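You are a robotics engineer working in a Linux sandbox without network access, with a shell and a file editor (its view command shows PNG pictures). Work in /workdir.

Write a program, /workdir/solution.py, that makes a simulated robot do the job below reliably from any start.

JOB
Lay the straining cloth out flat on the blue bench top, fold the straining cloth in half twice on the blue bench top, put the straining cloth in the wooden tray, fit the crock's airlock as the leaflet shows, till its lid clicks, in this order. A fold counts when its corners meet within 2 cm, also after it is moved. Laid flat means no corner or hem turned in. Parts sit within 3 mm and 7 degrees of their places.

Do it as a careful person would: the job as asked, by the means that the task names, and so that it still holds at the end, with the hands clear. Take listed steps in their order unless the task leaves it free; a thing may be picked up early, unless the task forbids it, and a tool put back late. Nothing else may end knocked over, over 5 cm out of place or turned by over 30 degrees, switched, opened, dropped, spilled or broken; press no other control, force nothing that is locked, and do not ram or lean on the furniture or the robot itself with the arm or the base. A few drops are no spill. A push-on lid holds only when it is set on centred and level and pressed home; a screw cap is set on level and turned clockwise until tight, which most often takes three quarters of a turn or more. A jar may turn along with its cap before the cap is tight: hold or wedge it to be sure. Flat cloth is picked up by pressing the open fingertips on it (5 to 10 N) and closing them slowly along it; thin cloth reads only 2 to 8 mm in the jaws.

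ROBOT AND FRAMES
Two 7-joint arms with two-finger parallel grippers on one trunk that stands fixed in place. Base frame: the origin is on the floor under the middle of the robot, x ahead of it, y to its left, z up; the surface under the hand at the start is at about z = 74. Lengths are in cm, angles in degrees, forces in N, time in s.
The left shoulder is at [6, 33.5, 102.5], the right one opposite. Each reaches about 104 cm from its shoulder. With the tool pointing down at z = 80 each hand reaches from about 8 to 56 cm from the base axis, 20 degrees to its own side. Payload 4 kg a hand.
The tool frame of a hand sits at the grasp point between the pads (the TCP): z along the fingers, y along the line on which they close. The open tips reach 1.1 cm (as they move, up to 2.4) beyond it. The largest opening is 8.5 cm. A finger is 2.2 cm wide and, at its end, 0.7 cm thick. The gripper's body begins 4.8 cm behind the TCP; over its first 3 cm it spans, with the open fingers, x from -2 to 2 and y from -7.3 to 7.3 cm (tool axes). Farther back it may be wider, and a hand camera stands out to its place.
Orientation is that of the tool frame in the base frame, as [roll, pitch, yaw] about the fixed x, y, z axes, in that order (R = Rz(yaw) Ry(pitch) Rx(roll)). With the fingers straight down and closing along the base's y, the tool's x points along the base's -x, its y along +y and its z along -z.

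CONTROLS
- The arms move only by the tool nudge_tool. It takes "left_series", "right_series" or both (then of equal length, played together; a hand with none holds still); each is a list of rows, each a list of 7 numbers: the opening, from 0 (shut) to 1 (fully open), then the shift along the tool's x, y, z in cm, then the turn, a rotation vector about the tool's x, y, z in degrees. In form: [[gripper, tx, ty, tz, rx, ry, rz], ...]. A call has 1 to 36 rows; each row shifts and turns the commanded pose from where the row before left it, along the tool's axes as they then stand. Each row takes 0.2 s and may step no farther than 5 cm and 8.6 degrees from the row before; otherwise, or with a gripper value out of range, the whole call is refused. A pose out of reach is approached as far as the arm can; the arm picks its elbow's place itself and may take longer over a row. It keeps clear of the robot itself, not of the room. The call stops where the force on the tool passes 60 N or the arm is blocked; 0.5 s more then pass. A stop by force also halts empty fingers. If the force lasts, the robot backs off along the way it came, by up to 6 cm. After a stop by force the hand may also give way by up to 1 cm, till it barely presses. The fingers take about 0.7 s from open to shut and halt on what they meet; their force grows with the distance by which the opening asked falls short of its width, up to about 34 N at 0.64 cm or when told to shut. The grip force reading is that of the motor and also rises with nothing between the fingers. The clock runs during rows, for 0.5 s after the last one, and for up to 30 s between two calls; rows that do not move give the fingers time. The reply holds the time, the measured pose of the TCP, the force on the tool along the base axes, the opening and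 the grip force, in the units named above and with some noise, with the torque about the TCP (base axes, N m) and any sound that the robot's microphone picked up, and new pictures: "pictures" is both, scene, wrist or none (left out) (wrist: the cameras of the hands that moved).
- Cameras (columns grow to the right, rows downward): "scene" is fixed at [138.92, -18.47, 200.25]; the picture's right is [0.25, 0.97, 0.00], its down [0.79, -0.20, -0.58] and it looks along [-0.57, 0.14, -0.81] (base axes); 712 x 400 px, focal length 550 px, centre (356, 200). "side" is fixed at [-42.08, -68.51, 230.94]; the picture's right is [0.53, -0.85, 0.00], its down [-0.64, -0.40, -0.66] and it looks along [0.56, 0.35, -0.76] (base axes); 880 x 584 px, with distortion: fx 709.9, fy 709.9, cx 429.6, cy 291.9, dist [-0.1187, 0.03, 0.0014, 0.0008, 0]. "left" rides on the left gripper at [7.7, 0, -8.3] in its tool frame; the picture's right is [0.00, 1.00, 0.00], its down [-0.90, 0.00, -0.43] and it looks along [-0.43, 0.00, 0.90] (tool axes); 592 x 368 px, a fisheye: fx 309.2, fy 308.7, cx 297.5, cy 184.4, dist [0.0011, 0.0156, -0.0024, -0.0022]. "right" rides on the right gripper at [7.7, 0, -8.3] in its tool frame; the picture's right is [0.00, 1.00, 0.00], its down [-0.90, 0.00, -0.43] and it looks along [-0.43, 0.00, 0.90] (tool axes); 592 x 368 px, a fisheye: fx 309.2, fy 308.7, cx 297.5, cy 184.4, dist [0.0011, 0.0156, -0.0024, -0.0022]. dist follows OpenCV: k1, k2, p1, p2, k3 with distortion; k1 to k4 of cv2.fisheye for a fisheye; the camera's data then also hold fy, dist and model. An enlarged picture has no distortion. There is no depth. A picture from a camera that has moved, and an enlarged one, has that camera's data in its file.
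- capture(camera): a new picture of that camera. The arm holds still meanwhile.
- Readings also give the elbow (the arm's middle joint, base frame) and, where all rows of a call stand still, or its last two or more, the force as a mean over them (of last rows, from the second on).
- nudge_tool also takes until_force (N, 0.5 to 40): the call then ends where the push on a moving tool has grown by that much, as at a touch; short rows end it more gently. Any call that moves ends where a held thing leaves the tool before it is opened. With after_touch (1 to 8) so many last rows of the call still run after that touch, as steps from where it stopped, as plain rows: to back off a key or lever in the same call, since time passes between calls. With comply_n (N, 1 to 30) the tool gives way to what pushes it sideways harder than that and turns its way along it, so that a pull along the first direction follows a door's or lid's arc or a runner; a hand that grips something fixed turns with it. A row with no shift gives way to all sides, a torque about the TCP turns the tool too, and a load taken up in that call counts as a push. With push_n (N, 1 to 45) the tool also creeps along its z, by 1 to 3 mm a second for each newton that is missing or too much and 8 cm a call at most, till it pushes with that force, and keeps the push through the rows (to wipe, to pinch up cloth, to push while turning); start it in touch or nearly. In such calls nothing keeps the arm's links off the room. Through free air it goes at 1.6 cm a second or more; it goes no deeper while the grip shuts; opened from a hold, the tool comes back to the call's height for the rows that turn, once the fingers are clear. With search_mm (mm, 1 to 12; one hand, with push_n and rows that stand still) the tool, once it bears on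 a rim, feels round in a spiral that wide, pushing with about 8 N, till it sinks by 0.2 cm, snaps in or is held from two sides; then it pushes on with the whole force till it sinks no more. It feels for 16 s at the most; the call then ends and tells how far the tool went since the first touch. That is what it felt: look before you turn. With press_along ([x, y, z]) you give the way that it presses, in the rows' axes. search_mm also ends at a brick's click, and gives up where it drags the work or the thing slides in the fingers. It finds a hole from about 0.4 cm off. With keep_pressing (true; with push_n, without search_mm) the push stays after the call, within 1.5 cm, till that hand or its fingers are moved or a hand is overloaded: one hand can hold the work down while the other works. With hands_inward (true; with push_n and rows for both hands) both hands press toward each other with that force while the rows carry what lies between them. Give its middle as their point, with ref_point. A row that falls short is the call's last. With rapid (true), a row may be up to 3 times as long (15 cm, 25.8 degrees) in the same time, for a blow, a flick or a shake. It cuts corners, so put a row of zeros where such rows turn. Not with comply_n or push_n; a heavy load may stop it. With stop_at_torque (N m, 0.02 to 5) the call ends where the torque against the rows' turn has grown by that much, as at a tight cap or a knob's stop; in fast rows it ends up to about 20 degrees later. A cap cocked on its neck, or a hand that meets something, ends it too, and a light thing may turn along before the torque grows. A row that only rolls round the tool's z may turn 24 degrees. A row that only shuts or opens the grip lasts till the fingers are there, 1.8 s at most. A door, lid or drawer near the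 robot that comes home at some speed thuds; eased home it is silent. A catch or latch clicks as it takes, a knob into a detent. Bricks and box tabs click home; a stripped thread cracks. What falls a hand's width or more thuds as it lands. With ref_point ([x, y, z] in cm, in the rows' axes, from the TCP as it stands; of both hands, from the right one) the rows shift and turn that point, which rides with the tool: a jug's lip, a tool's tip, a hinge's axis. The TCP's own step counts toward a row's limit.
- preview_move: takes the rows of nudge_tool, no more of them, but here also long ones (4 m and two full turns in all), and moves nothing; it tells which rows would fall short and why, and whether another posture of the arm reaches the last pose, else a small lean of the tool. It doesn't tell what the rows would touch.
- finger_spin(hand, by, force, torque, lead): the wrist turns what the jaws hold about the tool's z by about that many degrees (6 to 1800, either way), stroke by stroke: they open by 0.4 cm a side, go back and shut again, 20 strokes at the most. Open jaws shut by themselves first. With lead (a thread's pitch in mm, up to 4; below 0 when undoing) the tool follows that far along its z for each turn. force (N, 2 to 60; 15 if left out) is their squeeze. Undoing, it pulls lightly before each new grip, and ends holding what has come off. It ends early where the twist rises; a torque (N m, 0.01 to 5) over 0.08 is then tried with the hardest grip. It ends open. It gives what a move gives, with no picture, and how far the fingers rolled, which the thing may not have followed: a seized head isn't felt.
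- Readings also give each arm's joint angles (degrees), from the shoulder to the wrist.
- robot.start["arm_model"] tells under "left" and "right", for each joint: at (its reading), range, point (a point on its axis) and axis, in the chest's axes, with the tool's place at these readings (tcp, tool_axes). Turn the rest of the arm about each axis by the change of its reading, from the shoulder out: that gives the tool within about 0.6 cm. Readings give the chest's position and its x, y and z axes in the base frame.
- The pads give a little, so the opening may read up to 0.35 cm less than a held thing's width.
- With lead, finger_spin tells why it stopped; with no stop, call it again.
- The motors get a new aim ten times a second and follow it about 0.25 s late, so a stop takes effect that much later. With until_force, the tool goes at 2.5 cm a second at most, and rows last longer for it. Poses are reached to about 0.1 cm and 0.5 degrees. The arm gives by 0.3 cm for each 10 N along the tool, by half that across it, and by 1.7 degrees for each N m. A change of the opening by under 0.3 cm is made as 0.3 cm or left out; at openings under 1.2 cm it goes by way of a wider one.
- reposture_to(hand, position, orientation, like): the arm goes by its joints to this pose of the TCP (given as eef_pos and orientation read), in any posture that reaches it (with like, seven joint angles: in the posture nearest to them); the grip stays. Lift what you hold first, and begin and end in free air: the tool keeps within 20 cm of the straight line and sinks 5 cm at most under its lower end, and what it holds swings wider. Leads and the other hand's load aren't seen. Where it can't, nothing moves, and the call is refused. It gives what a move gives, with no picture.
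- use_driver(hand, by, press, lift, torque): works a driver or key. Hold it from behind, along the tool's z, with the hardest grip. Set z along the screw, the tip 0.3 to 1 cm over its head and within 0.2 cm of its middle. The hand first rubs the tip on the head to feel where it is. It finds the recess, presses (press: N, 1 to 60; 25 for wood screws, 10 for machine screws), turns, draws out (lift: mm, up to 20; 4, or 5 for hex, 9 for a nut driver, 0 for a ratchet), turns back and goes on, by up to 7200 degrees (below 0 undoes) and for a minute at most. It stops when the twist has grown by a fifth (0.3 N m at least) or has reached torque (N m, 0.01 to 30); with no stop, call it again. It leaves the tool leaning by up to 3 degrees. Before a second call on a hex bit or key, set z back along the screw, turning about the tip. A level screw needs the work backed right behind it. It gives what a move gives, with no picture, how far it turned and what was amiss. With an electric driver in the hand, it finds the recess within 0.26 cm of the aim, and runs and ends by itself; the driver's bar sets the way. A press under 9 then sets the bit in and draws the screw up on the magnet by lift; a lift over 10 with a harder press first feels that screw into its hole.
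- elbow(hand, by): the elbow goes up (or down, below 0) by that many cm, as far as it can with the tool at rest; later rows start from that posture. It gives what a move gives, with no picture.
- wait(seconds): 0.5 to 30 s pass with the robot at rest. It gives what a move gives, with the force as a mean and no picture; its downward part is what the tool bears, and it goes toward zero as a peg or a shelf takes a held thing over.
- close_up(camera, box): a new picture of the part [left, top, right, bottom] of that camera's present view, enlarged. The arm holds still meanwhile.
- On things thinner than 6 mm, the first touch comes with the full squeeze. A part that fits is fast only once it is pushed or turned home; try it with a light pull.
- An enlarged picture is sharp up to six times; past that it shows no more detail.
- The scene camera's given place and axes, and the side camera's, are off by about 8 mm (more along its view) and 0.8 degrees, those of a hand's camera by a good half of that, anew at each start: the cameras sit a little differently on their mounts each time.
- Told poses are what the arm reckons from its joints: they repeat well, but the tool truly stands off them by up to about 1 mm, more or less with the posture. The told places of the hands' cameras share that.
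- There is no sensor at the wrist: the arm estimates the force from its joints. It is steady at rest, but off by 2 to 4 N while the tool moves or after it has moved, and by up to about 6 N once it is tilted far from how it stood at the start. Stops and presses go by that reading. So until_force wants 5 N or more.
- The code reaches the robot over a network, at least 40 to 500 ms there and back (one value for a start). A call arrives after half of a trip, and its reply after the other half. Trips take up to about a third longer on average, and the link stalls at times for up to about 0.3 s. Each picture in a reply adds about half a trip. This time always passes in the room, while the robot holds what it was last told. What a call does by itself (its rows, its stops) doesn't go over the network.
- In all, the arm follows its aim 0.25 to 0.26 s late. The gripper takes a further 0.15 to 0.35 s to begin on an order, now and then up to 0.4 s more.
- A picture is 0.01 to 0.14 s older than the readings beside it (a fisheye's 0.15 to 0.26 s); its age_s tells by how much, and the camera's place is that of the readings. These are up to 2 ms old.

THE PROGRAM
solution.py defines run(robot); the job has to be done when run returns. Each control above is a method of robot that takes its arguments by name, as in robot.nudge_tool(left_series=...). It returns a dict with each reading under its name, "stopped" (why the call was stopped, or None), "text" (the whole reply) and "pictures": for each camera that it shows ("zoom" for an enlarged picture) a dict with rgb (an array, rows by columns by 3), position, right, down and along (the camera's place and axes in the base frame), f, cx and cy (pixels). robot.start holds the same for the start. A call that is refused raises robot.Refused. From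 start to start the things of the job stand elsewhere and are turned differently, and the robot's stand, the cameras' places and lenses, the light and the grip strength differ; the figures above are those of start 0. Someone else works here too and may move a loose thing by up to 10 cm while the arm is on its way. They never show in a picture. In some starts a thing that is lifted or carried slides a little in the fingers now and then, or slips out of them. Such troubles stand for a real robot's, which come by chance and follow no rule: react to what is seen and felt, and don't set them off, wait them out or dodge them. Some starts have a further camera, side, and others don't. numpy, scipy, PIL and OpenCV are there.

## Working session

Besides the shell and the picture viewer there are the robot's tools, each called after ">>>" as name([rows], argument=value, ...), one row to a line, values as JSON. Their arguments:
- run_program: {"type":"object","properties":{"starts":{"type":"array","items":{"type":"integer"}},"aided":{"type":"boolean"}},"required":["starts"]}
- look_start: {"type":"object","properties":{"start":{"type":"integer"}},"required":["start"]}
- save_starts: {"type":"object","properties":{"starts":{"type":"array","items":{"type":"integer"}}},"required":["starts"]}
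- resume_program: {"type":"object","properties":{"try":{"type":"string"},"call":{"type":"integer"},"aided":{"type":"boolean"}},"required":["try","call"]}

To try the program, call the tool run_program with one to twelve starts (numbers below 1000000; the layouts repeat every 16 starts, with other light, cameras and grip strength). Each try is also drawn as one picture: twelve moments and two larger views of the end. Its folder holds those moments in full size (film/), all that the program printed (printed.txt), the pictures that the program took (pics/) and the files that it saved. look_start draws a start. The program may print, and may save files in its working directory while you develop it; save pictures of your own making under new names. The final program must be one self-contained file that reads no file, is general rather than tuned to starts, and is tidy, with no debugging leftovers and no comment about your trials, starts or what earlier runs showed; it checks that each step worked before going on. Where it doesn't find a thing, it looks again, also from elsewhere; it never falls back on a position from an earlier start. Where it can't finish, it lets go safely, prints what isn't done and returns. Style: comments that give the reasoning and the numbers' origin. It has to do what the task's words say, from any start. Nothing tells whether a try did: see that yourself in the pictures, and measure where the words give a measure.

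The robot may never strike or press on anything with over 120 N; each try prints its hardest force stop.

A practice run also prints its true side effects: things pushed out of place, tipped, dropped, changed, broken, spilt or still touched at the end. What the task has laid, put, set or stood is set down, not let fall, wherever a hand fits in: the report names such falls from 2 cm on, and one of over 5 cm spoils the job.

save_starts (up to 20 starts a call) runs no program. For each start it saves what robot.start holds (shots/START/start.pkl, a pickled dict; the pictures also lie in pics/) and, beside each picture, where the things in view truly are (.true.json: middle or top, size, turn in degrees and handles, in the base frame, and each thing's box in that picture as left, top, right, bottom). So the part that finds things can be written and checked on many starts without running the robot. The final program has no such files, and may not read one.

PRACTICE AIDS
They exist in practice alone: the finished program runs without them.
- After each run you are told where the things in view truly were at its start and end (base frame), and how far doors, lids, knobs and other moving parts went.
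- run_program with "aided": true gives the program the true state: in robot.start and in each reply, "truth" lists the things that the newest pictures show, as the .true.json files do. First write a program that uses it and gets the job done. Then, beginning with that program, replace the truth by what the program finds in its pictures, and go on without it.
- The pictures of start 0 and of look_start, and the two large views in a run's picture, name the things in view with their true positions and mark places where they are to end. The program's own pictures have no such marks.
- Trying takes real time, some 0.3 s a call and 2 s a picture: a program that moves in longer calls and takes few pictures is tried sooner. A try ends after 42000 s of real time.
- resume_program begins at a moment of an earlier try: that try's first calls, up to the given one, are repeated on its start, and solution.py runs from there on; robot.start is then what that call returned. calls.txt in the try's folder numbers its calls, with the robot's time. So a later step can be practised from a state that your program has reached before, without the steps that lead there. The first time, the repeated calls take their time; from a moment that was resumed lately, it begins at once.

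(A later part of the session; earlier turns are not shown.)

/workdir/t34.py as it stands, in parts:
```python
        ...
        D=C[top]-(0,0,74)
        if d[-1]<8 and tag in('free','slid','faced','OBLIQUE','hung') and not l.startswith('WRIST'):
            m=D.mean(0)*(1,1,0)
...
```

```bash
cd /workdir; sed -i "s/('free','slid','faced','OBLIQUE','hung')/('free','slid','faced','OBLIQUE','hung','patted','down','half','SEEN')/" t34.py; python3 t34.py 022 2 7 12 9 14 5 4 51 1 6 8
```

```text
== 2
 #187 down    max 5.2 ( 0.7  1.0 0.1) ( 0.6  1.0 0.4) (-0.3 -1.1 4.8) (-1.0 -0.8 4.5) [ 66.7 -10.2] 
 #189 half    max 5.2 ( 0.7  1.0 0.1) ( 0.6  1.0 0.4) (-0.3 -1.1 4.8) (-1.0 -0.8 4.5) [ 66.7 -10.2] 
 #191 free    max 0.8 ( 0.1 -0.1 0.1) (-0.0  0.0 0.3) (-0.1 -0.5 0.7) (-0.5 -0.5 0.4) [67.3 -9.1] far err [ 0.3  0.0]
       MISSES [-0.33 -0.17] [0.35]
 #200 slid    max 0.7 (-0.1  0.3 0.1) (-0.1  0.1 0.3) ( 0.0 -0.0 0.6) ( 0.2 -0.3 0.4) [ 40.3 -11.2] 
 #207 slid    max 1.2 ( 0.1  0.2 -0.6) (-0.1  0.1 0.0) (-0.0  0.0 0.6) ( 0.1 -0.4 0.3) [ 34.7 -10.8] 
 #232 faced   max 0.6 ( 0.0  0.3 1.9) (-0.1  0.2 2.0) (-0.2 -0.1 2.1) ( 0.2 -0.3 1.9) [ 34.5 -10.8] 
 #239 hung    max 0.6 (-0.1  0.2 16.5) (-0.0  0.1 16.6) ( 0.1 -0.1 16.4) ( 0.1 -0.1 16.0) [ 34.1 -12.0] 
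 #241 down    max 0.8 ( 0.0  0.0 7.3) ( 0.0  0.0 7.1) ( 0.0  0.1 6.9) (-0.2 -0.1 6.5) [ 77.0 -13.0] 
 #243 half    max 0.8 ( 0.0 -0.1 7.1) ( 0.0  0.0 7.0) ( 0.0  0.0 6.7) (-0.2 -0.1 6.3) [ 77.2 -12.4] 
 #245 free    max 0.9 (-0.2  0.2 1.2) ( 0.0  0.1 0.9) ( 0.3 -0.1 0.5) (-0.2 -0.2 0.8) [80.2 -9.9] 
 #257 patted  max 0.7 (-0.1  0.2 0.9) ( 0.1  0.0 0.8) ( 0.3 -0.1 0.5) (-0.3 -0.2 0.8) [80.3 -9.8] 
 #264 patted  max 0.9 ( 0.1  0.2 0.9) ( 0.2  0.1 0.8) ( 0.3 -0.1 0.5) (-0.5 -0.2 0.8) [80.4 -9.9] 
== 7
 #149 down    max 5.4 ( 0.2  1.0 0.1) ( 0.3  1.0 0.3) ( 0.1 -1.1 5.1) (-0.5 -0.8 5.0) [ 71.9   7.2] 
 #151 half    max 5.5 ( 0.2  1.0 0.1) ( 0.3  0.9 0.3) ( 0.1 -1.2 5.1) (-0.5 -0.8 5.1) [ 71.9   7.3] 
 #153 free    max 1.0 (-0.1  0.1 0.1) ( 0.0 -0.1 0.3) ( 0.6 -0.5 0.7) ( 0.5 -0.1 0.4) [ 72.2   8.2] far err [ 0.8 -0.2]
       MISSES [0.26 1.01] [0.38]
 #162 slid    max 0.9 (-0.1 -0.3 0.1) (-0.0 -0.2 0.3) ( 0.2  0.3 0.6) (-0.0  0.2 0.4) [ 44.6   6.1] 
 #169 slid    max 1.1 ( 0.1 -0.3 -1.1) (-0.1 -0.2 -0.7) ( 0.1  0.2 -0.1) (-0.1  0.2 -0.5) [ 39.9   6.4] 
 #194 faced   max 0.6 ( 0.1 -0.2 1.6) (-0.0 -0.1 1.7) (-0.0  0.0 2.0) (-0.0  0.2 2.0) [ 39.5   6.4] 
 #200 hung    max 0.6 (-0.1 -0.3 16.3) (-0.0 -0.1 16.3) ( 0.1  0.1 16.3) ( 0.1  0.3 16.3) [ 39.1   4.6] 
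 #202 down    max 0.7 ( 0.2 -0.4 6.7) ( 0.0 -0.1 6.6) (-0.1  0.2 6.6) (-0.2  0.2 6.7) [ 81.6   3.8] 
 #204 half    max 0.8 ( 0.2 -0.4 6.6) ( 0.0 -0.1 6.5) (-0.1  0.2 6.6) (-0.2  0.3 6.6) [ 81.7   4.1] 
 #206 free    max 1.8 (-0.1 -0.2 2.1) (-0.3  0.0 1.8) ( 0.8 -0.2 0.5) (-0.3  0.5 1.7) [ 85.1   6.2] 
 #218 patted  max 1.1 ( 0.0 -0.4 1.2) (-0.3  0.0 1.0) ( 0.6  0.0 0.5) (-0.4  0.4 0.8) [ 85.1   6.3] 
 #225 patted  max 1.2 ( 0.1 -0.3 1.4) (-0.3  0.0 1.1) ( 0.6 -0.1 0.5) (-0.4  0.4 1.0) [ 85.1   6.3] 
== 12
 #217 down    max 5.2 ( 1.2  0.6 0.2) ( 0.3  1.2 0.5) (-0.6 -1.2 4.2) (-0.9 -0.7 4.8) [ 71.3 -10.4] 
 #219 half    max 5.1 ( 1.2  0.6 0.2) ( 0.3  1.2 0.5) (-0.6 -1.2 4.2) (-0.9 -0.7 4.7) [ 71.3 -10.4] 
 #221 free    max 1.2 ( 0.5 -0.3 0.1) (-0.5  0.3 0.5) ( 0.0 -0.7 0.5) (-0.5 -0.2 0.6) [72.0 -9.5] far err [ 0.3  0.2]
       MISSES [-0.32 -0.1 ] [0.33]
 #230 slid    max 1.4 ( 0.1  0.7 0.1) (-0.5 -0.1 0.4) ( 0.4  0.2 0.5) (-0.1 -0.6 0.7) [44.8 -9.6] 
 #237 slid    max 1.9 ( 0.5  0.7 -0.8) (-0.5 -0.2 -0.4) ( 0.4  0.2 0.4) (-0.4 -0.7 0.4) [40.2 -9.2] 
 #261 faced   max 2.2 ( 0.3  0.8 1.9) (-0.3  0.0 1.8) ( 0.5  0.3 1.9) (-0.6 -1.2 1.5) [39.9 -9.6] 
 #268 hung    max 2.2 ( 0.0  0.9 15.6) ( 0.0 -0.1 15.8) ( 0.1  0.6 15.0) (-0.1 -1.3 15.5) [ 38.9 -10.1] 
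 #270 down    max 1.9 (-0.5  0.4 6.4) ( 0.2 -0.1 6.3) (-0.6  0.5 5.7) ( 0.8 -0.8 5.6) [ 80.8 -10.9] 
 #272 half    max 1.9 (-0.5  0.4 6.2) ( 0.2 -0.1 6.1) (-0.6  0.5 5.6) ( 0.8 -0.8 5.4) [ 81.0 -10.3] 
 #274 free    max 2.6 (-0.5  0.5 1.2) ( 0.3 -0.1 0.7) (-0.8  0.6 0.8) ( 1.1 -1.2 0.7) [84.6 -8.1] 
 #287 patted  max 2.6 (-0.5  0.6 1.1) ( 0.3 -0.0 0.6) (-0.8  0.6 0.8) ( 1.1 -1.1 0.6) [84.6 -8.2] 
 #294 patted  max 2.7 (-0.5  0.7 0.9) ( 0.3 -0.0 0.5) (-0.9  0.7 0.5) ( 1.0 -1.2 0.6) [84.8 -8.6] 
== 9
 #153 down    max 5.3 ( 0.8  1.0 0.1) ( 0.8  1.0 0.3) (-0.4 -1.2 4.8) (-1.2 -0.8 4.6) [ 66.6 -10.2] 
 #155 half    max 5.2 ( 0.8  0.9 0.1) ( 0.8  0.9 0.3) (-0.4 -1.0 4.8) (-1.2 -0.6 4.6) [ 66.7 -10.1] 
 #157 free    max 0.9 ( 0.0  0.0 0.1) ( 0.0  0.0 0.3) (-0.6 -0.4 0.6) (-0.6 -0.2 0.4) [67.4 -9.2] far err [ 0.0  0.2]
       MISSES [0.09 0.75] [0.28]
 #166 slid    max 0.8 (-0.1  0.3 0.1) (-0.2  0.2 0.3) ( 0.1 -0.2 0.6) ( 0.0 -0.3 0.4) [ 40.1 -10.2] 
 #175 slid    max 1.2 ( 0.0  0.3 -1.0) (-0.1  0.3 -0.9) ( 0.1 -0.3 0.0) ( 0.0 -0.4 -0.3) [ 34.5 -10.7] 
 #202 faced   max 0.7 (-0.1  0.3 1.9) (-0.1  0.3 2.0) ( 0.1 -0.2 2.0) ( 0.0 -0.3 1.8) [ 34.4 -10.1] 
 #209 hung    max 0.8 (-0.1  0.1 16.9) ( 0.0  0.2 16.8) ( 0.1 -0.1 16.2) ( 0.0 -0.3 16.3) [ 34.3 -10.4] 
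 #211 down    max 0.9 ( 0.2 -0.1 7.4) (-0.0  0.1 7.2) (-0.2  0.1 6.6) ( 0.0 -0.2 6.7) [ 77.2 -11.1] 
 #213 half    max 0.8 ( 0.2 -0.1 7.3) (-0.0  0.1 7.2) (-0.2  0.1 6.6) ( 0.0 -0.2 6.6) [ 77.2 -11.1] 
 #215 free    max 0.4 ( 0.0  0.1 0.9) (-0.2  0.2 0.7) ( 0.1  0.1 0.5) ( 0.0 -0.2 0.7) [79.9 -8.6] 
 #227 patted  max 0.5 (-0.1  0.1 0.9) (-0.2  0.2 0.8) ( 0.1 -0.0 0.5) ( 0.0 -0.3 0.7) [80.1 -8.8] 
 #236 patted  max 0.5 (-0.0  0.0 0.9) (-0.1  0.2 0.8) ( 0.2  0.0 0.5) ( 0.1 -0.3 0.7) [80.1 -9.3] 
== 14
 #219 down    max 5.4 ( 1.1  1.2 0.1) ( 0.7  0.8 0.7) (-0.7 -1.4 4.0) (-1.1 -0.6 4.7) [ 71.9 -15.8] 
 #221 half    max 5.4 ( 1.1  1.2 0.1) ( 0.8  0.8 0.8) (-0.7 -1.4 3.9) (-1.1 -0.6 4.7) [ 71.9 -15.7] 
 #223 free    max 1.6 ( 0.2  0.2 0.1) (-0.1 -0.2 0.5) ( 0.5 -1.2 0.7) (-0.3 -0.2 1.1) [ 72.8 -14.7] far err [ 0.6 -0.0]
       MISSES [0.01 0.12] [0.54]
 #232 slid    max 1.4 (-0.4  0.2 0.1) (-0.3 -0.1 0.5) ( 0.8  0.5 0.8) (-0.2 -0.5 0.9) [ 44.3 -14.7] 
 #239 slid    max 1.7 (-0.1  0.2 -0.9) (-0.3 -0.1 -0.2) ( 0.8  0.5 0.5) (-0.3 -0.5 0.5) [ 40.1 -14.3] 
 #264 faced   max 1.9 (-0.2  0.1 1.8) (-0.2 -0.1 1.9) ( 0.9  0.5 2.1) (-0.5 -0.7 1.8) [ 39.9 -14.6] 
 #271 hung    max 1.8 (-0.1 -0.0 16.1) (-0.0 -0.1 15.8) ( 0.2  0.9 14.9) ( 0.1 -0.7 15.7) [ 38.9 -15.3] 
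 #273 down    max 1.7 ( 0.1 -0.2 6.6) ( 0.1 -0.1 6.1) (-0.8  0.7 5.6) ( 0.5 -0.4 6.0) [ 80.7 -16.2] 
 #275 half    max 1.7 ( 0.1 -0.2 6.4) ( 0.0 -0.1 6.0) (-0.8  0.7 5.4) ( 0.5 -0.4 5.8) [ 81.0 -15.5] 
 #277 free    max 2.4 (-0.1  0.2 1.5) (-0.2  0.1 1.3) (-0.8  0.5 1.4) ( 1.1 -0.7 0.5) [ 84.9 -13.2] 
 #291 patted  max 2.2 (-0.2  0.2 1.2) (-0.2  0.1 1.1) (-0.8  0.4 1.1) ( 1.0 -0.7 0.5) [ 85.0 -13.2] 
 #300 patted  max 2.2 (-0.1  0.2 1.2) (-0.2  0.1 1.0) (-0.8  0.4 1.1) ( 1.0 -0.7 0.5) [ 85.1 -13.3] 
== 5
 #199 down    max 5.5 ( 0.2  1.2 0.1) ( 0.6  0.5 0.6) (-0.5 -0.9 4.9) (-0.2 -0.9 5.2) [71.7 -4.7] 
 #201 half    max 5.3 ( 0.2  1.1 0.1) ( 0.6  0.4 0.6) (-0.5 -0.7 4.7) (-0.2 -0.7 5.1) [71.7 -4.6] 
 #203 free    max 0.9 (-0.2  0.4 0.1) ( 0.2 -0.4 0.2) ( 0.3  0.1 0.4) ( 0.4  0.1 0.6) [72.2 -3.9] far err [ 0.7  0.2]
       MISSES [-0.04  0.48] [0.72]
 #212 slid    max 0.8 (-0.3 -0.4 0.1) ( 0.4  0.0 0.2) (-0.1  0.1 0.4) (-0.1  0.2 0.6) [39.8 -4.5] 
 #219 slid    max 2.0 ( 0.3 -0.3 -1.4) ( 0.2  0.0 0.1) (-0.2  0.1 0.2) (-0.4  0.2 0.4) [35.0 -4.1] 
 #243 faced   max 0.8 ( 0.0 -0.3 1.6) ( 0.4  0.1 1.8) (-0.1  0.2 2.0) (-0.4 -0.1 2.0) [34.8 -4.3] 
 #249 hung    max 0.8 (-0.1 -0.4 16.0) (-0.0  0.3 15.7) ( 0.1  0.2 16.2) ( 0.1 -0.1 16.3) [34.1 -4.7] 
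 #251 down    max 0.8 ( 0.2 -0.5 6.5) (-0.4  0.1 6.5) (-0.1  0.2 6.8) ( 0.2  0.0 6.7) [73.9 -5.4] 
 #253 half    max 0.9 ( 0.3 -0.5 6.3) (-0.4  0.1 6.3) (-0.0  0.2 6.6) ( 0.2  0.1 6.5) [73.9 -5.0] 
 #255 free    max 1.4 (-0.3 -0.4 1.4) (-0.5  0.1 0.8) ( 0.1  0.2 0.7) ( 0.6  0.2 0.5) [76.0 -2.6] 
 #267 patted  max 1.4 (-0.3 -0.4 1.4) (-0.5  0.1 0.8) ( 0.2  0.2 0.7) ( 0.6  0.2 0.5) [76.0 -2.6] 
 #274 patted  max 1.4 (-0.4 -0.4 1.4) (-0.5  0.0 0.8) ( 0.2  0.1 0.7) ( 0.6  0.1 0.5) [76.1 -2.6] 
== 4
 #158 down    max 5.3 ( 0.1  0.8 0.3) ( 0.8  0.4 0.3) (-0.2 -0.8 5.3) (-0.6 -0.5 5.1) [67.0 -5.3] 
 #160 half    max 5.3 ( 0.1  0.8 0.3) ( 0.8  0.4 0.3) (-0.2 -0.8 5.3) (-0.6 -0.5 5.2) [67.0 -5.3] 
 #162 free    max 1.6 (-0.3  0.2 0.3) ( 0.4 -0.2 0.2) (-0.2  0.7 1.4) (-0.0  0.6 1.2) [67.4 -4.7] far err [ 0.8  0.2]
       MISSES [0.5  0.31] [1.08]
 #171 slid    max 1.5 ( 0.1 -0.3 0.3) ( 0.6  0.4 0.2) (-0.5 -0.1 1.1) (-0.3  0.0 1.1) [39.6 -6.1] 
 #178 slid    max 1.4 ( 0.2 -0.3 0.1) ( 0.7  0.4 0.1) (-0.5 -0.0 0.6) (-0.3  0.1 0.6) [35.3 -6.4] 
 #202 faced   max 1.5 ( 0.2 -0.3 1.7) ( 0.8  0.4 1.9) (-0.6 -0.2 2.0) (-0.3  0.1 2.0) [35.0 -6.6] 
 #209 hung    max 1.3 (-0.0 -0.2 15.2) (-0.0  0.5 15.2) ( 0.1 -0.5 16.1) ( 0.1  0.0 15.8) [34.0 -6.2] 
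 #211 down    max 1.1 (-0.1 -0.2 6.2) (-0.5  0.2 6.5) ( 0.5 -0.2 6.7) ( 0.1  0.0 6.7) [76.2 -7.2] 
 #213 half    max 1.1 (-0.1 -0.1 6.0) (-0.5  0.3 6.3) ( 0.5 -0.1 6.5) ( 0.1  0.1 6.5) [76.3 -6.9] 
 #215 free    max 1.3 (-0.5 -0.2 0.9) (-0.5  0.1 1.0) ( 0.7  0.1 0.5) ( 0.4  0.1 0.7) [79.1 -4.6] 
 #227 patted  max 1.4 (-0.5 -0.3 0.9) (-0.6  0.2 1.0) ( 0.7  0.0 0.5) ( 0.4  0.1 0.6) [79.3 -4.6] 
 #234 patted  max 1.3 (-0.5 -0.3 0.9) (-0.5  0.1 1.0) ( 0.7  0.0 0.5) ( 0.4  0.1 0.6) [79.3 -4.7] 
== 51
 #232 down    max 5.4 ( 0.9  0.8 0.1) ( 0.6  0.8 0.4) (-0.9 -0.7 4.8) (-0.6 -0.8 5.0) [66.6 -6.3] 
 #234 half    max 5.2 ( 0.9  0.6 0.1) ( 0.6  0.6 0.4) (-0.9 -0.6 4.6) (-0.6 -0.6 4.9) [66.6 -6.1] 
 #236 free    max 1.3 ( 0.2  0.0 0.1) (-0.1  0.0 0.3) (-0.6  0.1 0.7) (-0.8  0.4 0.8) [67.3 -5.5] far err [ 0.2  0.3]
       MISSES [0.09 0.61] [0.46]
 #245 slid    max 1.3 ( 0.2  0.5 0.1) ( 0.2  0.2 0.3) ( 0.1 -0.2 0.7) (-0.3 -0.5 0.8) [39.5 -6.3] 
 #252 slid    max 1.7 ( 0.6  0.5 -1.1) ( 0.1  0.3 -0.3) (-0.2 -0.2 0.0) (-0.4 -0.5 -0.1) [35.0 -6.4] 
 #275 faced   max 1.3 ( 0.4  0.4 2.0) ( 0.2  0.2 2.1) (-0.0 -0.2 2.0) (-0.5 -0.5 2.0) [34.6 -6.7] 
 #282 hung    max 1.1 (-0.1  0.5 16.1) (-0.0  0.3 16.1) ( 0.1 -0.1 16.1) ( 0.1 -0.6 16.3) [34.1 -5.4] 
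 #284 down    max 1.0 (-0.3  0.2 7.0) (-0.2  0.1 6.9) ( 0.0  0.0 6.7) ( 0.5 -0.3 6.7) [76.8 -6.1] 
 #286 half    max 1.0 (-0.3  0.2 6.9) (-0.1  0.2 6.8) ( 0.1 -0.0 6.6) ( 0.5 -0.3 6.6) [76.9 -5.6] 
 #288 free    max 2.4 (-0.2 -0.0 2.8) (-0.3  0.4 1.9) ( 0.2 -0.1 1.2) ( 0.4 -0.2 0.5) [79.9 -3.4] 
 #300 patted  max 1.2 ( 0.1 -0.0 1.7) (-0.2  0.3 1.1) (-0.2 -0.0 0.7) ( 0.2 -0.2 0.5) [79.8 -3.3] 
 #307 patted  max 1.5 ( 0.2  0.0 1.9) (-0.2  0.3 1.1) (-0.3  0.0 0.7) ( 0.4 -0.4 0.5) [80.1 -3.5] 
== 1
 #169 down    max 5.0 ( 0.6  1.0 0.1) ( 0.5  1.1 0.2) (-0.0 -1.4 4.5) (-0.9 -0.8 4.5) [61.5 -3.2] 
 #171 half    max 4.9 ( 0.5  0.9 0.1) ( 0.4  1.1 0.3) ( 0.0 -1.3 4.5) (-0.9 -0.7 4.5) [61.6 -3.1] 
 #173 free    max 1.4 ( 0.1 -0.1 0.1) (-0.0  0.1 0.3) ( 0.1 -0.7 1.4) (-0.3 -0.1 1.2) [62.0 -2.1] far err [ 0.2  0.2]
       MISSES [-0.    0.45] [0.33]
 #182 slid    max 1.3 (-0.1  0.1 0.1) (-0.2  0.1 0.3) ( 0.4  0.1 1.3) (-0.1 -0.2 1.2) [35.9 -2.9] 
 #189 slid    max 1.6 ( 0.1  0.1 -0.9) (-0.1  0.0 -0.8) ( 0.2  0.1 0.7) (-0.3 -0.2 0.4) [29.9 -2.8] 
 #216 faced   max 0.5 (-0.0  0.2 1.6) (-0.1 -0.0 1.7) ( 0.2 -0.0 1.9) (-0.0 -0.1 1.8) [29.6 -2.6] 
 #223 hung    max 0.6 (-0.1  0.1 16.3) (-0.0 -0.1 16.4) ( 0.2  0.2 15.9) ( 0.1 -0.1 16.2) [29.2 -4.5] 
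 #225 down    max 0.8 ( 0.1 -0.1 6.8) ( 0.2 -0.1 6.7) (-0.4  0.3 6.4) ( 0.2 -0.1 6.5) [72.8 -5.1] 
 #227 half    max 0.8 ( 0.1 -0.1 6.5) ( 0.2 -0.1 6.4) (-0.4  0.3 6.1) ( 0.2 -0.1 6.3) [72.8 -4.7] 
 #229 free    max 0.7 ( 0.1 -0.0 1.0) ( 0.1 -0.0 0.7) (-0.3  0.1 0.5) ( 0.1 -0.0 0.6) [74.3 -2.2] 
 #241 patted  max 0.7 ( 0.2 -0.0 1.0) ( 0.1 -0.0 0.7) (-0.3  0.1 0.5) ( 0.1 -0.0 0.6) [74.3 -2.2] 
 #248 patted  max 0.6 ( 0.1  0.0 1.0) ( 0.1 -0.1 0.7) (-0.3  0.1 0.5) ( 0.1 -0.1 0.6) [74.3 -2.2] 
== 6
 #212 down    max 5.3 ( 0.5  1.2 0.1) ( 0.2  1.1 0.3) (-0.0 -1.4 4.7) (-0.5 -0.9 4.8) [61.5 -6.5] 
 #214 half    max 5.0 ( 0.4  1.0 0.1) ( 0.1  0.9 0.3) ( 0.0 -1.2 4.5) (-0.5 -0.8 4.6) [61.6 -6.3] 
 #216 free    max 1.2 ( 0.1  0.0 0.1) (-0.1 -0.1 0.3) ( 0.5 -0.7 1.0) ( 0.6 -0.2 0.7) [61.9 -5.3] far err [ 0.7  0.0]
       MISSES [-0.33  0.44] [0.32]
 #225 slid    max 1.1 (-0.2 -0.0 0.1) (-0.1 -0.3 0.3) ( 0.3  0.2 1.0) (-0.2  0.2 0.6) [35.6 -4.8] 
 #234 slid    max 2.2 ( 0.6 -0.1 -1.6) (-0.1 -0.4 -0.8) (-0.0  0.2 0.5) (-0.3  0.2 -0.5) [29.8 -5.2] 
 #259 faced   max 0.8 ( 0.1 -0.2 1.4) (-0.1 -0.3 1.5) ( 0.0  0.2 1.9) (-0.1  0.4 1.9) [29.4 -5.5] 
 #266 hung    max 0.8 (-0.2 -0.3 16.0) (-0.1 -0.3 16.1) ( 0.1  0.3 16.0) ( 0.0  0.4 16.2) [29.2 -6.0] 
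 #268 down    max 0.9 ( 0.2 -0.4 6.1) ( 0.1 -0.3 6.0) (-0.2  0.4 6.2) (-0.1  0.4 6.4) [73.1 -6.9] 
 #270 half    max 0.9 ( 0.2 -0.5 6.0) ( 0.2 -0.2 6.0) (-0.2  0.3 6.1) (-0.1  0.3 6.4) [73.3 -6.3] 
 #272 free    max 0.8 (-0.0 -0.2 1.0) ( 0.1 -0.4 0.9) (-0.0  0.3 0.5) (-0.0  0.4 0.7) [74.6 -4.0] 
 #284 patted  max 0.8 ( 0.0 -0.1 1.0) ( 0.0 -0.5 0.8) (-0.1  0.1 0.5) (-0.1  0.3 0.7) [74.7 -3.9] 
 #291 patted  max 0.8 (-0.0 -0.1 1.0) ( 0.1 -0.5 0.9) (-0.0  0.1 0.5) (-0.0  0.3 0.7) [74.8 -3.9] 
== 8
 #193 down    max 5.1 ( 0.5  1.2 0.4) ( 0.2  1.1 0.5) (-0.3 -1.3 4.5) (-0.3 -1.1 4.9) [ 66.8 -14.7] 
 #195 half    max 5.1 ( 0.4  1.2 0.4) ( 0.2  1.1 0.5) (-0.4 -1.2 4.6) (-0.3 -1.0 5.0) [ 66.9 -14.7] 
 #197 free    max 1.5 ( 0.1  0.1 0.1) (-0.1 -0.0 0.3) ( 0.7 -1.2 0.5) ( 0.5 -0.8 0.5) [ 67.3 -13.6] far err [ 1.0 -0.3]
       MISSES [ 0.31 -0.36] [0.62]
 #206 slid    max 1.5 (-0.5 -0.2 0.1) (-0.5 -0.4 0.3) ( 0.7  0.4 0.5) ( 0.2  0.1 0.5) [ 39.7 -16.9] 
 #213 slid    max 1.6 (-0.4 -0.2 -0.8) (-0.4 -0.4 -0.4) ( 0.7  0.4 0.2) ( 0.2  0.2 0.1) [ 34.8 -16.4] 
 #238 faced   max 1.5 (-0.5 -0.2 1.5) (-0.4 -0.3 1.6) ( 0.8  0.5 2.0) ( 0.0  0.1 1.9) [ 34.5 -16.7] 
 #245 hung    max 1.7 (-0.2 -0.5 16.3) (-0.1 -0.5 16.1) ( 0.2  0.9 15.4) ( 0.1  0.2 15.8) [ 33.8 -15.0] 
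 #247 down    max 1.9 ( 0.5 -0.6 6.6) ( 0.5 -0.5 6.4) (-0.8  0.7 6.1) (-0.2  0.3 6.3) [ 76.3 -15.8] 
 #249 half    max 1.9 ( 0.5 -0.5 6.5) ( 0.5 -0.4 6.2) (-0.8  0.7 5.9) (-0.2  0.3 6.2) [ 76.4 -15.4] 
 #251 free    max 1.5 ( 0.1 -0.6 1.0) ( 0.2 -0.4 0.8) (-0.5  0.7 0.7) ( 0.3  0.4 0.7) [ 79.7 -13.3] 
 #264 patted  max 1.4 ( 0.0 -0.6 1.0) ( 0.1 -0.4 0.8) (-0.5  0.7 0.7) ( 0.3  0.4 0.7) [ 79.8 -13.3] 
 #271 patted  max 1.4 ( 0.1 -0.6 1.0) ( 0.2 -0.4 0.8) (-0.5  0.6 0.7) ( 0.3  0.3 0.7) [ 79.8 -13.3] 
```

```bash
cd /workdir; grep -vE "^  #.*(see_cloth|slide|elbow|rest)" runs/022_start15/log.txt | cut -c1-260 | sed -n '1,400p' | grep -E "^(SEEN|FAR|MISSES|Start|lane|FRONT|PEEK|Lay|     TRUE)" | cut -c1-260 | head -120
```

```text
lane -23.74246463789943 bench Bench(edge=np.float64(37.23846824390044), right=np.float64(-67.54246463789943), left=np.float64(58.057535362100566)) Tray(centre=array([ 63.53, -39.44]), angle=np.float64(-20.0), size=array([26.7, 25.7])) {'crock': array([64.27, 1
SEEN open 0.30 None 
     TRUE [[51.7, -1.5, 74.1], [48.5, -12.0, 76.1], [63.0, -19.4, 74.1], [71.8, 3.8, 74.1]] top 79.7 open 0.31
FRONT None []
PEEK taut TRUE [[44.4, -9.8, 79.4], [44.5, -35.4, 81.0], [43.9, -38.5, 116.4], [43.8, -10.3, 109.0]] top 116.4 open 0.1
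SEEN open 0.74 angle 5.5 size [39.  34.4] gaps [0.2 5.3 8.6 4.2] sides [ 0.1  0.   0.  -0.2] spill 0.7 corners [[44.7, -10.5], [47.8, -44.9], [86.7, -41.1], [83.4, -6.9]] 
     TRUE [[44.8, -10.5, 74.1], [47.2, -36.2, 74.5], [75.8, -41.9, 74.1], [79.7, -9.4, 74.1]] top 76.9 open 0.72
FRONT (np.float64(5.5), array([39.  , 29.35]), array([0.32, 0.23, 5.83, 4.42])) ['hem']
PEEK slid TRUE [[36.0, -9.8, 72.9], [35.9, -37.0, 74.5], [69.6, -43.3, 74.1], [74.4, -9.6, 74.5]] top 76.6 open 0.86
SEEN open 0.87 angle -1.0 size [39.   30.54] gaps [0.3 0.1 3.1 0.9] sides [ 0. -0.  0.  0.] spill 0.0 corners [[36.5, -9.8], [35.9, -40.4], [74.9, -41.1], [75.5, -10.5]] 
     TRUE [[36.0, -9.8, 72.9], [35.9, -37.0, 74.5], [69.6, -43.3, 74.1], [74.4, -9.6, 74.5]] top 76.6 open 0.86
PEEK faced TRUE [[35.5, -9.5, 75.4], [35.8, -37.6, 74.3], [69.6, -43.3, 74.1], [74.4, -9.6, 74.5]] top 76.6 open 0.88
PEEK hung TRUE [[34.3, -8.5, 90.6], [33.8, -36.1, 88.7], [35.2, -41.9, 50.4], [34.5, -8.0, 51.0]] top 90.6 open 0.07
PEEK down TRUE [[76.1, -9.6, 79.0], [76.6, -36.3, 75.8], [37.9, -41.8, 74.1], [38.6, -7.1, 74.1]] top 79.0 open 0.96
PEEK free TRUE [[78.2, -7.8, 74.1], [76.7, -36.1, 74.1], [38.1, -41.7, 74.1], [38.6, -7.1, 74.1]] top 76.2 open 0.98
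SEEN open 0.99 angle -1.0 size [39.  34.4] gaps [0.4 0.2 3.4 0. ] sides [ 0.3  0.1 -0.   0.6] spill 0.9 corners [[38.7, -7.0], [38.1, -41.8], [77.2, -42.2], [78.3, -7.8]] 
     TRUE [[78.2, -7.8, 74.1], [76.7, -36.1, 74.1], [38.1, -41.7, 74.1], [38.6, -7.1, 74.1]] top 76.2 open 0.98
FRONT (np.float64(-1.0), array([39.  , 34.71]), array([0.36, 0.2 , 3.64, 0.17])) ['hem', 'faces']
PEEK slid TRUE [[75.0, -7.2, 74.1], [73.7, -35.6, 74.1], [35.4, -41.7, 74.1], [35.6, -7.6, 73.1]] top 76.2 open 0.97
SEEN open 0.98 angle -0.5 size [39.   34.42] gaps [1.  0.1 3.6 0.3] sides [ 0. -0.  0. -0.] spill 0.0 corners [[35.6, -7.2], [35.4, -41.6], [74.4, -41.9], [74.6, -7.5]] 
     TRUE [[75.0, -7.2, 74.1], [73.7, -35.6, 74.1], [35.4, -41.7, 74.1], [35.6, -7.6, 73.1]] top 76.2 open 0.97
PEEK faced TRUE [[74.9, -7.6, 74.1], [72.9, -35.7, 74.1], [34.8, -41.4, 75.3], [35.4, -7.1, 75.3]] top 76.2 open 0.99
PEEK hung TRUE [[33.7, -6.5, 50.6], [31.2, -38.9, 51.2], [34.1, -40.2, 90.6], [34.3, -6.9, 90.4]] top 90.6 open 0.08
PEEK down TRUE [[41.9, -3.7, 74.1], [39.6, -38.2, 74.5], [76.8, -39.0, 78.5], [76.1, -8.3, 78.6]] top 78.6 open 0.93
PEEK free TRUE [[41.9, -3.7, 74.1], [39.6, -38.2, 74.5], [79.2, -40.5, 74.1], [81.1, -6.3, 74.1]] top 74.5 open 1.0
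SEEN open 1.02 angle -3.5 size [39.  34.4] gaps [0.1 0.1 0.2 0. ] sides [0.1 0.6 0.2 0. ] spill 0.4 corners [[42.1, -3.8], [39.7, -38.2], [79.2, -40.7], [81.1, -6.1]] 
     TRUE [[41.9, -3.7, 74.1], [39.6, -38.2, 74.5], [79.2, -40.5, 74.1], [81.1, -6.3, 74.1]] top 74.5 open 1.0
PEEK slid TRUE [[35.4, -6.4, 73.0], [35.3, -40.3, 73.6], [75.0, -40.2, 74.1], [74.7, -5.9, 74.2]] top 74.5 open 0.98
SEEN open 1.00 angle 0.0 size [39.  34.4] gaps [0.3 0.1 0.2 0.1] sides [-0.6 -0.1  0.2 -0.4] spill 0.3 corners [[36.0, -6.4], [36.0, -40.2], [74.9, -40.4], [74.7, -5.7]] 
     TRUE [[35.4, -6.4, 73.0], [35.3, -40.3, 73.6], [75.0, -40.2, 74.1], [74.7, -5.9, 74.2]] top 74.5 open 0.98
PEEK faced TRUE [[35.0, -6.1, 75.4], [35.1, -40.5, 75.3], [73.5, -40.9, 74.1], [74.6, -6.6, 74.2]] top 75.6 open 1.0
PEEK pulled TRUE [[32.7, -6.4, 76.5], [32.8, -40.2, 76.3], [72.4, -40.0, 74.1], [72.3, -5.6, 74.2]] top 76.5 open 0.99
FAR left [72.37 -5.32] was [74.67 -5.72] TRUE [[65.0, -7.3, 85.7], [64.6, -39.2, 85.3], [72.4, -40.0, 74.1], [72.2, -5.6, 74.2]] top 85.7 open 0.5
FAR right [ 72.42 -40.15] was [ 74.92 -40.35] TRUE [[65.0, -7.3, 85.7], [64.6, -39.2, 85.3], [72.4, -40.0, 74.1], [72.2, -5.6, 74.2]] top 85.7 open 0.5
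PEEK down TRUE [[71.2, -7.3, 78.9], [71.2, -38.4, 78.4], [73.1, -40.0, 74.1], [72.5, -5.7, 74.2]] top 78.9 open 0.48
PEEK free TRUE [[73.6, -5.8, 74.2], [74.9, -40.1, 74.1], [73.2, -40.0, 74.1], [72.5, -5.7, 74.1]] top 75.7 open 0.51
SEEN open 0.51 angle 2.0 size [19.5 34.4] gaps [0.  0.1 0.1 0.2] sides [0.2 0.1 0.3 0. ] spill 0.9 corners [[54.0, -6.1], [55.1, -40.6], [74.7, -40.1], [73.5, -5.4]] 
     TRUE [[73.6, -5.8, 74.2], [74.9, -40.1, 74.1], [73.2, -40.0, 74.1], [72.5, -5.7, 74.1]] top 75.7 open 0.51
MISSES [0.19 1.2  0.26 1.08] [1.19 2.31]
Starting over with the cloth: the corners of the fold do not meet
SEEN open 0.51 angle 2.0 size [39.  34.4] gaps [19.3 19.2  0.1  0.2] sides [ 0.  -0.2  0.2 -0.1] spill 0.9 corners [[34.7, -6.9], [35.9, -41.3], [74.7, -40.1], [73.6, -5.5]] 
     TRUE [[73.6, -5.8, 74.2], [74.9, -40.1, 74.1], [73.2, -40.0, 74.1], [72.5, -5.7, 74.1]] top 75.7 open 0.51
FRONT None []
PEEK taut TRUE [[45.6, -11.0, 112.6], [45.9, -36.4, 111.6], [44.8, -36.0, 113.0], [45.7, -10.2, 109.4]] top 115.3 open 0.21
SEEN open 0.54 angle 3.0 size [39.  34.4] gaps [16.8 19.2  2.9  0.7] sides [ 0.   0.  -1.3  0.5] spill 0.5 corners [[40.2, -8.5], [42.0, -42.9], [80.9, -39.2], [79.6, -6.1]] 
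     TRUE [[79.1, -6.6, 74.1], [78.4, -38.3, 74.1], [76.0, -36.9, 74.1], [68.4, -11.9, 74.1]] top 76.9 open 0.53
FRONT None ['far']
PEEK taut TRUE [[46.5, -10.4, 111.3], [46.8, -36.8, 112.4], [48.1, -40.5, 79.5], [42.0, -9.0, 79.2]] top 114.3 open 0.14
SEEN open 0.96 angle 3.0 size [39.  34.4] gaps [3.4 0.3 3.1 1.7] sides [ 0.1 -0.2 -1.4 -0.8] spill 0.2 corners [[40.4, -7.5], [42.5, -41.9], [81.1, -38.4], [78.5, -5.5]] 
     TRUE [[77.1, -6.6, 74.1], [77.3, -37.5, 74.1], [42.8, -41.8, 74.5], [43.3, -9.5, 77.5]] top 77.5 open 0.94
FRONT (np.float64(3.0), array([39.  , 32.54]), array([1.85, 0.37, 3.56, 1.52])) ['far', 'far']
PEEK taut TRUE [[52.0, -3.1, 84.5], [46.5, -35.3, 78.8], [46.0, -37.5, 111.9], [43.2, -9.3, 110.0]] top 114.9 open 0.17
SEEN open 0.80 angle -10.0 size [39.  34.4] gaps [0.3 0.7 4.7 9.2] sides [ 0.2 -0.1  0.  -0.8] spill 0.6 corners [[51.5, -0.4], [44.8, -34.3], [83.1, -41.0], [89.1, -7.1]] 
     TRUE [[51.7, -0.5, 74.1], [45.1, -33.9, 74.1], [75.4, -39.7, 74.1], [71.5, -7.4, 74.5]] top 76.7 open 0.78
FRONT (np.float64(-11.0), array([39.  , 34.54]), array([0.44, 0.69, 4.8 , 9.83])) ['far', 'far', 'near']
PEEK slid TRUE [[35.9, -7.6, 73.2], [36.2, -41.2, 73.3], [67.5, -40.7, 74.1], [57.0, -10.5, 74.5]] top 76.7 open 0.77
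SEEN open 0.77 angle -0.5 size [39.  33.9] gaps [ 0.4  0.7  5.2 10.5] sides [ 0. -0.  0. -0.] spill 0.0 corners [[36.3, -7.7], [35.9, -41.6], [74.9, -41.9], [75.3, -8.0]] 
     TRUE [[35.9, -7.6, 73.2], [36.2, -41.2, 73.3], [67.5, -40.7, 74.1], [57.0, -10.5, 74.5]] top 76.7 open 0.77
PEEK faced TRUE [[35.7, -7.3, 75.3], [35.7, -41.6, 75.0], [67.5, -40.8, 74.1], [57.0, -10.5, 74.5]] top 76.7 open 0.78
PEEK hung TRUE [[34.2, -7.6, 89.9], [34.0, -41.4, 89.6], [33.7, -41.5, 50.4], [33.8, -8.0, 51.2]] top 89.9 open 0.07
PEEK down TRUE [[75.6, -8.6, 78.3], [75.7, -40.6, 77.8], [38.0, -40.6, 74.1], [38.9, -6.7, 75.8]] top 78.3 open 0.99
PEEK free TRUE [[78.0, -7.2, 74.1], [77.2, -41.4, 75.0], [38.0, -40.6, 74.1], [38.9, -6.7, 75.8]] top 75.8 open 1.0
SEEN open 1.02 angle -1.5 size [39.  34.4] gaps [0.2 0.4 0.2 0. ] sides [0.  0.8 0.1 0.5] spill 0.9 corners [[38.6, -6.3], [37.8, -40.7], [77.6, -41.6], [78.1, -7.1]] 
     TRUE [[78.0, -7.2, 74.1], [77.2, -41.4, 75.0], [38.0, -40.6, 74.1], [38.9, -6.7, 75.8]] top 75.8 open 1.0
PEEK slid TRUE [[74.8, -6.7, 74.2], [74.6, -40.9, 75.0], [36.2, -40.5, 72.8], [35.5, -7.0, 75.4]] top 75.4 open 1.0
SEEN open 1.00 angle 0.0 size [39.  34.4] gaps [0.2 0.  0.2 0.2] sides [-0.6 -1.   0.1  0.5] spill 0.5 corners [[35.3, -6.9], [37.1, -40.6], [75.0, -41.2], [74.9, -6.6]] 
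     TRUE [[74.8, -6.7, 74.2], [74.6, -40.9, 75.0], [36.2, -40.5, 72.8], [35.5, -7.0, 75.4]] top 75.4 open 1.0
PEEK faced TRUE [[73.5, -6.2, 74.3], [74.5, -40.4, 74.9], [35.6, -40.9, 75.5], [35.3, -6.6, 75.2]] top 75.5 open 0.99
PEEK pulled TRUE [[72.5, -7.1, 74.2], [72.2, -41.4, 74.9], [33.2, -40.5, 76.5], [33.0, -6.9, 76.3]] top 76.5 open 1.0
FAR left [72.47 -6.83] was [74.87 -6.63] TRUE [[72.5, -7.1, 74.3], [72.2, -41.3, 74.9], [64.9, -39.9, 85.5], [64.7, -7.8, 85.3]] top 85.5 open 0.51
FAR right [ 72.73 -41.48] was [ 75.03 -41.18] TRUE [[72.5, -7.1, 74.3], [72.2, -41.3, 74.9], [64.9, -39.9, 85.5], [64.6, -7.8, 85.2]] top 85.5 open 0.51
PEEK down TRUE [[74.0, -7.2, 74.3], [72.6, -41.2, 75.1], [71.3, -39.5, 78.7], [70.7, -8.7, 78.6]] top 78.7 open 0.48
PEEK free TRUE [[73.9, -7.1, 74.1], [72.7, -41.4, 74.5], [73.4, -41.2, 74.7], [74.7, -7.2, 74.1]] top 75.7 open 0.51
SEEN open 0.51 angle -2.5 size [19.5 34.4] gaps [0.1 0.2 0.2 0.5] sides [ 0.3  0.1  0.5 -0.5] spill 0.8 corners [[55.7, -6.0], [53.9, -40.6], [73.4, -41.5], [74.7, -6.7]] 
     TRUE [[73.9, -7.1, 74.1], [72.7, -41.4, 74.5], [73.4, -41.2, 74.7], [74.7, -7.2, 74.1]] top 75.7 open 0.51
MISSES [0.28 1.11 0.46 0.06] [2.24 0.68]
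Starting over with the cloth: the corners of the fold do not meet
SEEN open 0.51 angle -2.5 size [39.  34.4] gaps [19.6 19.4  0.1  0.4] sides [ 0.  -0.1  0.4 -0.3] spill 0.9 corners [[36.0, -5.2], [34.5, -39.5], [73.4, -41.5], [74.7, -6.7]] 
     TRUE [[73.9, -7.1, 74.1], [72.7, -41.4, 74.5], [73.4, -41.2, 74.7], [74.7, -7.2, 74.1]] top 75.7 open 0.51
FRONT None []
PEEK taut TRUE [[45.2, -10.4, 111.0], [45.4, -36.1, 111.0], [46.0, -36.1, 111.1], [45.8, -10.0, 111.1]] top 114.5 open 0.21
SEEN open 0.48 angle -3.0 size [39.  34.4] gaps [20.9 19.8  1.   2.2] sides [ 0.  -0.2 -1.1  0. ] spill 1.2 corners [[41.3, -4.5], [39.5, -38.8], [78.3, -40.6], [80.2, -7.4]] 
     TRUE [[75.6, -8.6, 74.1], [74.6, -37.7, 74.1], [77.2, -40.3, 74.1], [77.8, -7.1, 74.1]] top 76.6 open 0.47
FRONT None ['far']
PEEK taut TRUE [[45.8, -11.1, 113.3], [44.8, -36.2, 113.3], [46.0, -36.2, 111.8], [45.5, -10.1, 111.9]] top 116.8 open 0.21
SEEN open 0.47 angle -1.5 size [39.  34.4] gaps [20.8 20.   3.4  3.2] sides [0. 0. 0. 0.] spill 1.0 corners [[42.7, -5.3], [41.8, -39.7], [80.8, -40.7], [81.7, -6.3]] 
     TRUE [[75.8, -11.6, 74.1], [75.7, -36.8, 74.1], [77.3, -36.5, 74.1], [78.5, -7.5, 74.1]] top 77.1 open 0.46
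FRONT None ['far', 'far']
PEEK taut TRUE [[47.1, -8.7, 102.6], [46.7, -38.8, 101.2], [51.2, -39.0, 101.0], [49.7, -8.0, 101.0]] top 114.9 open 0.18
```

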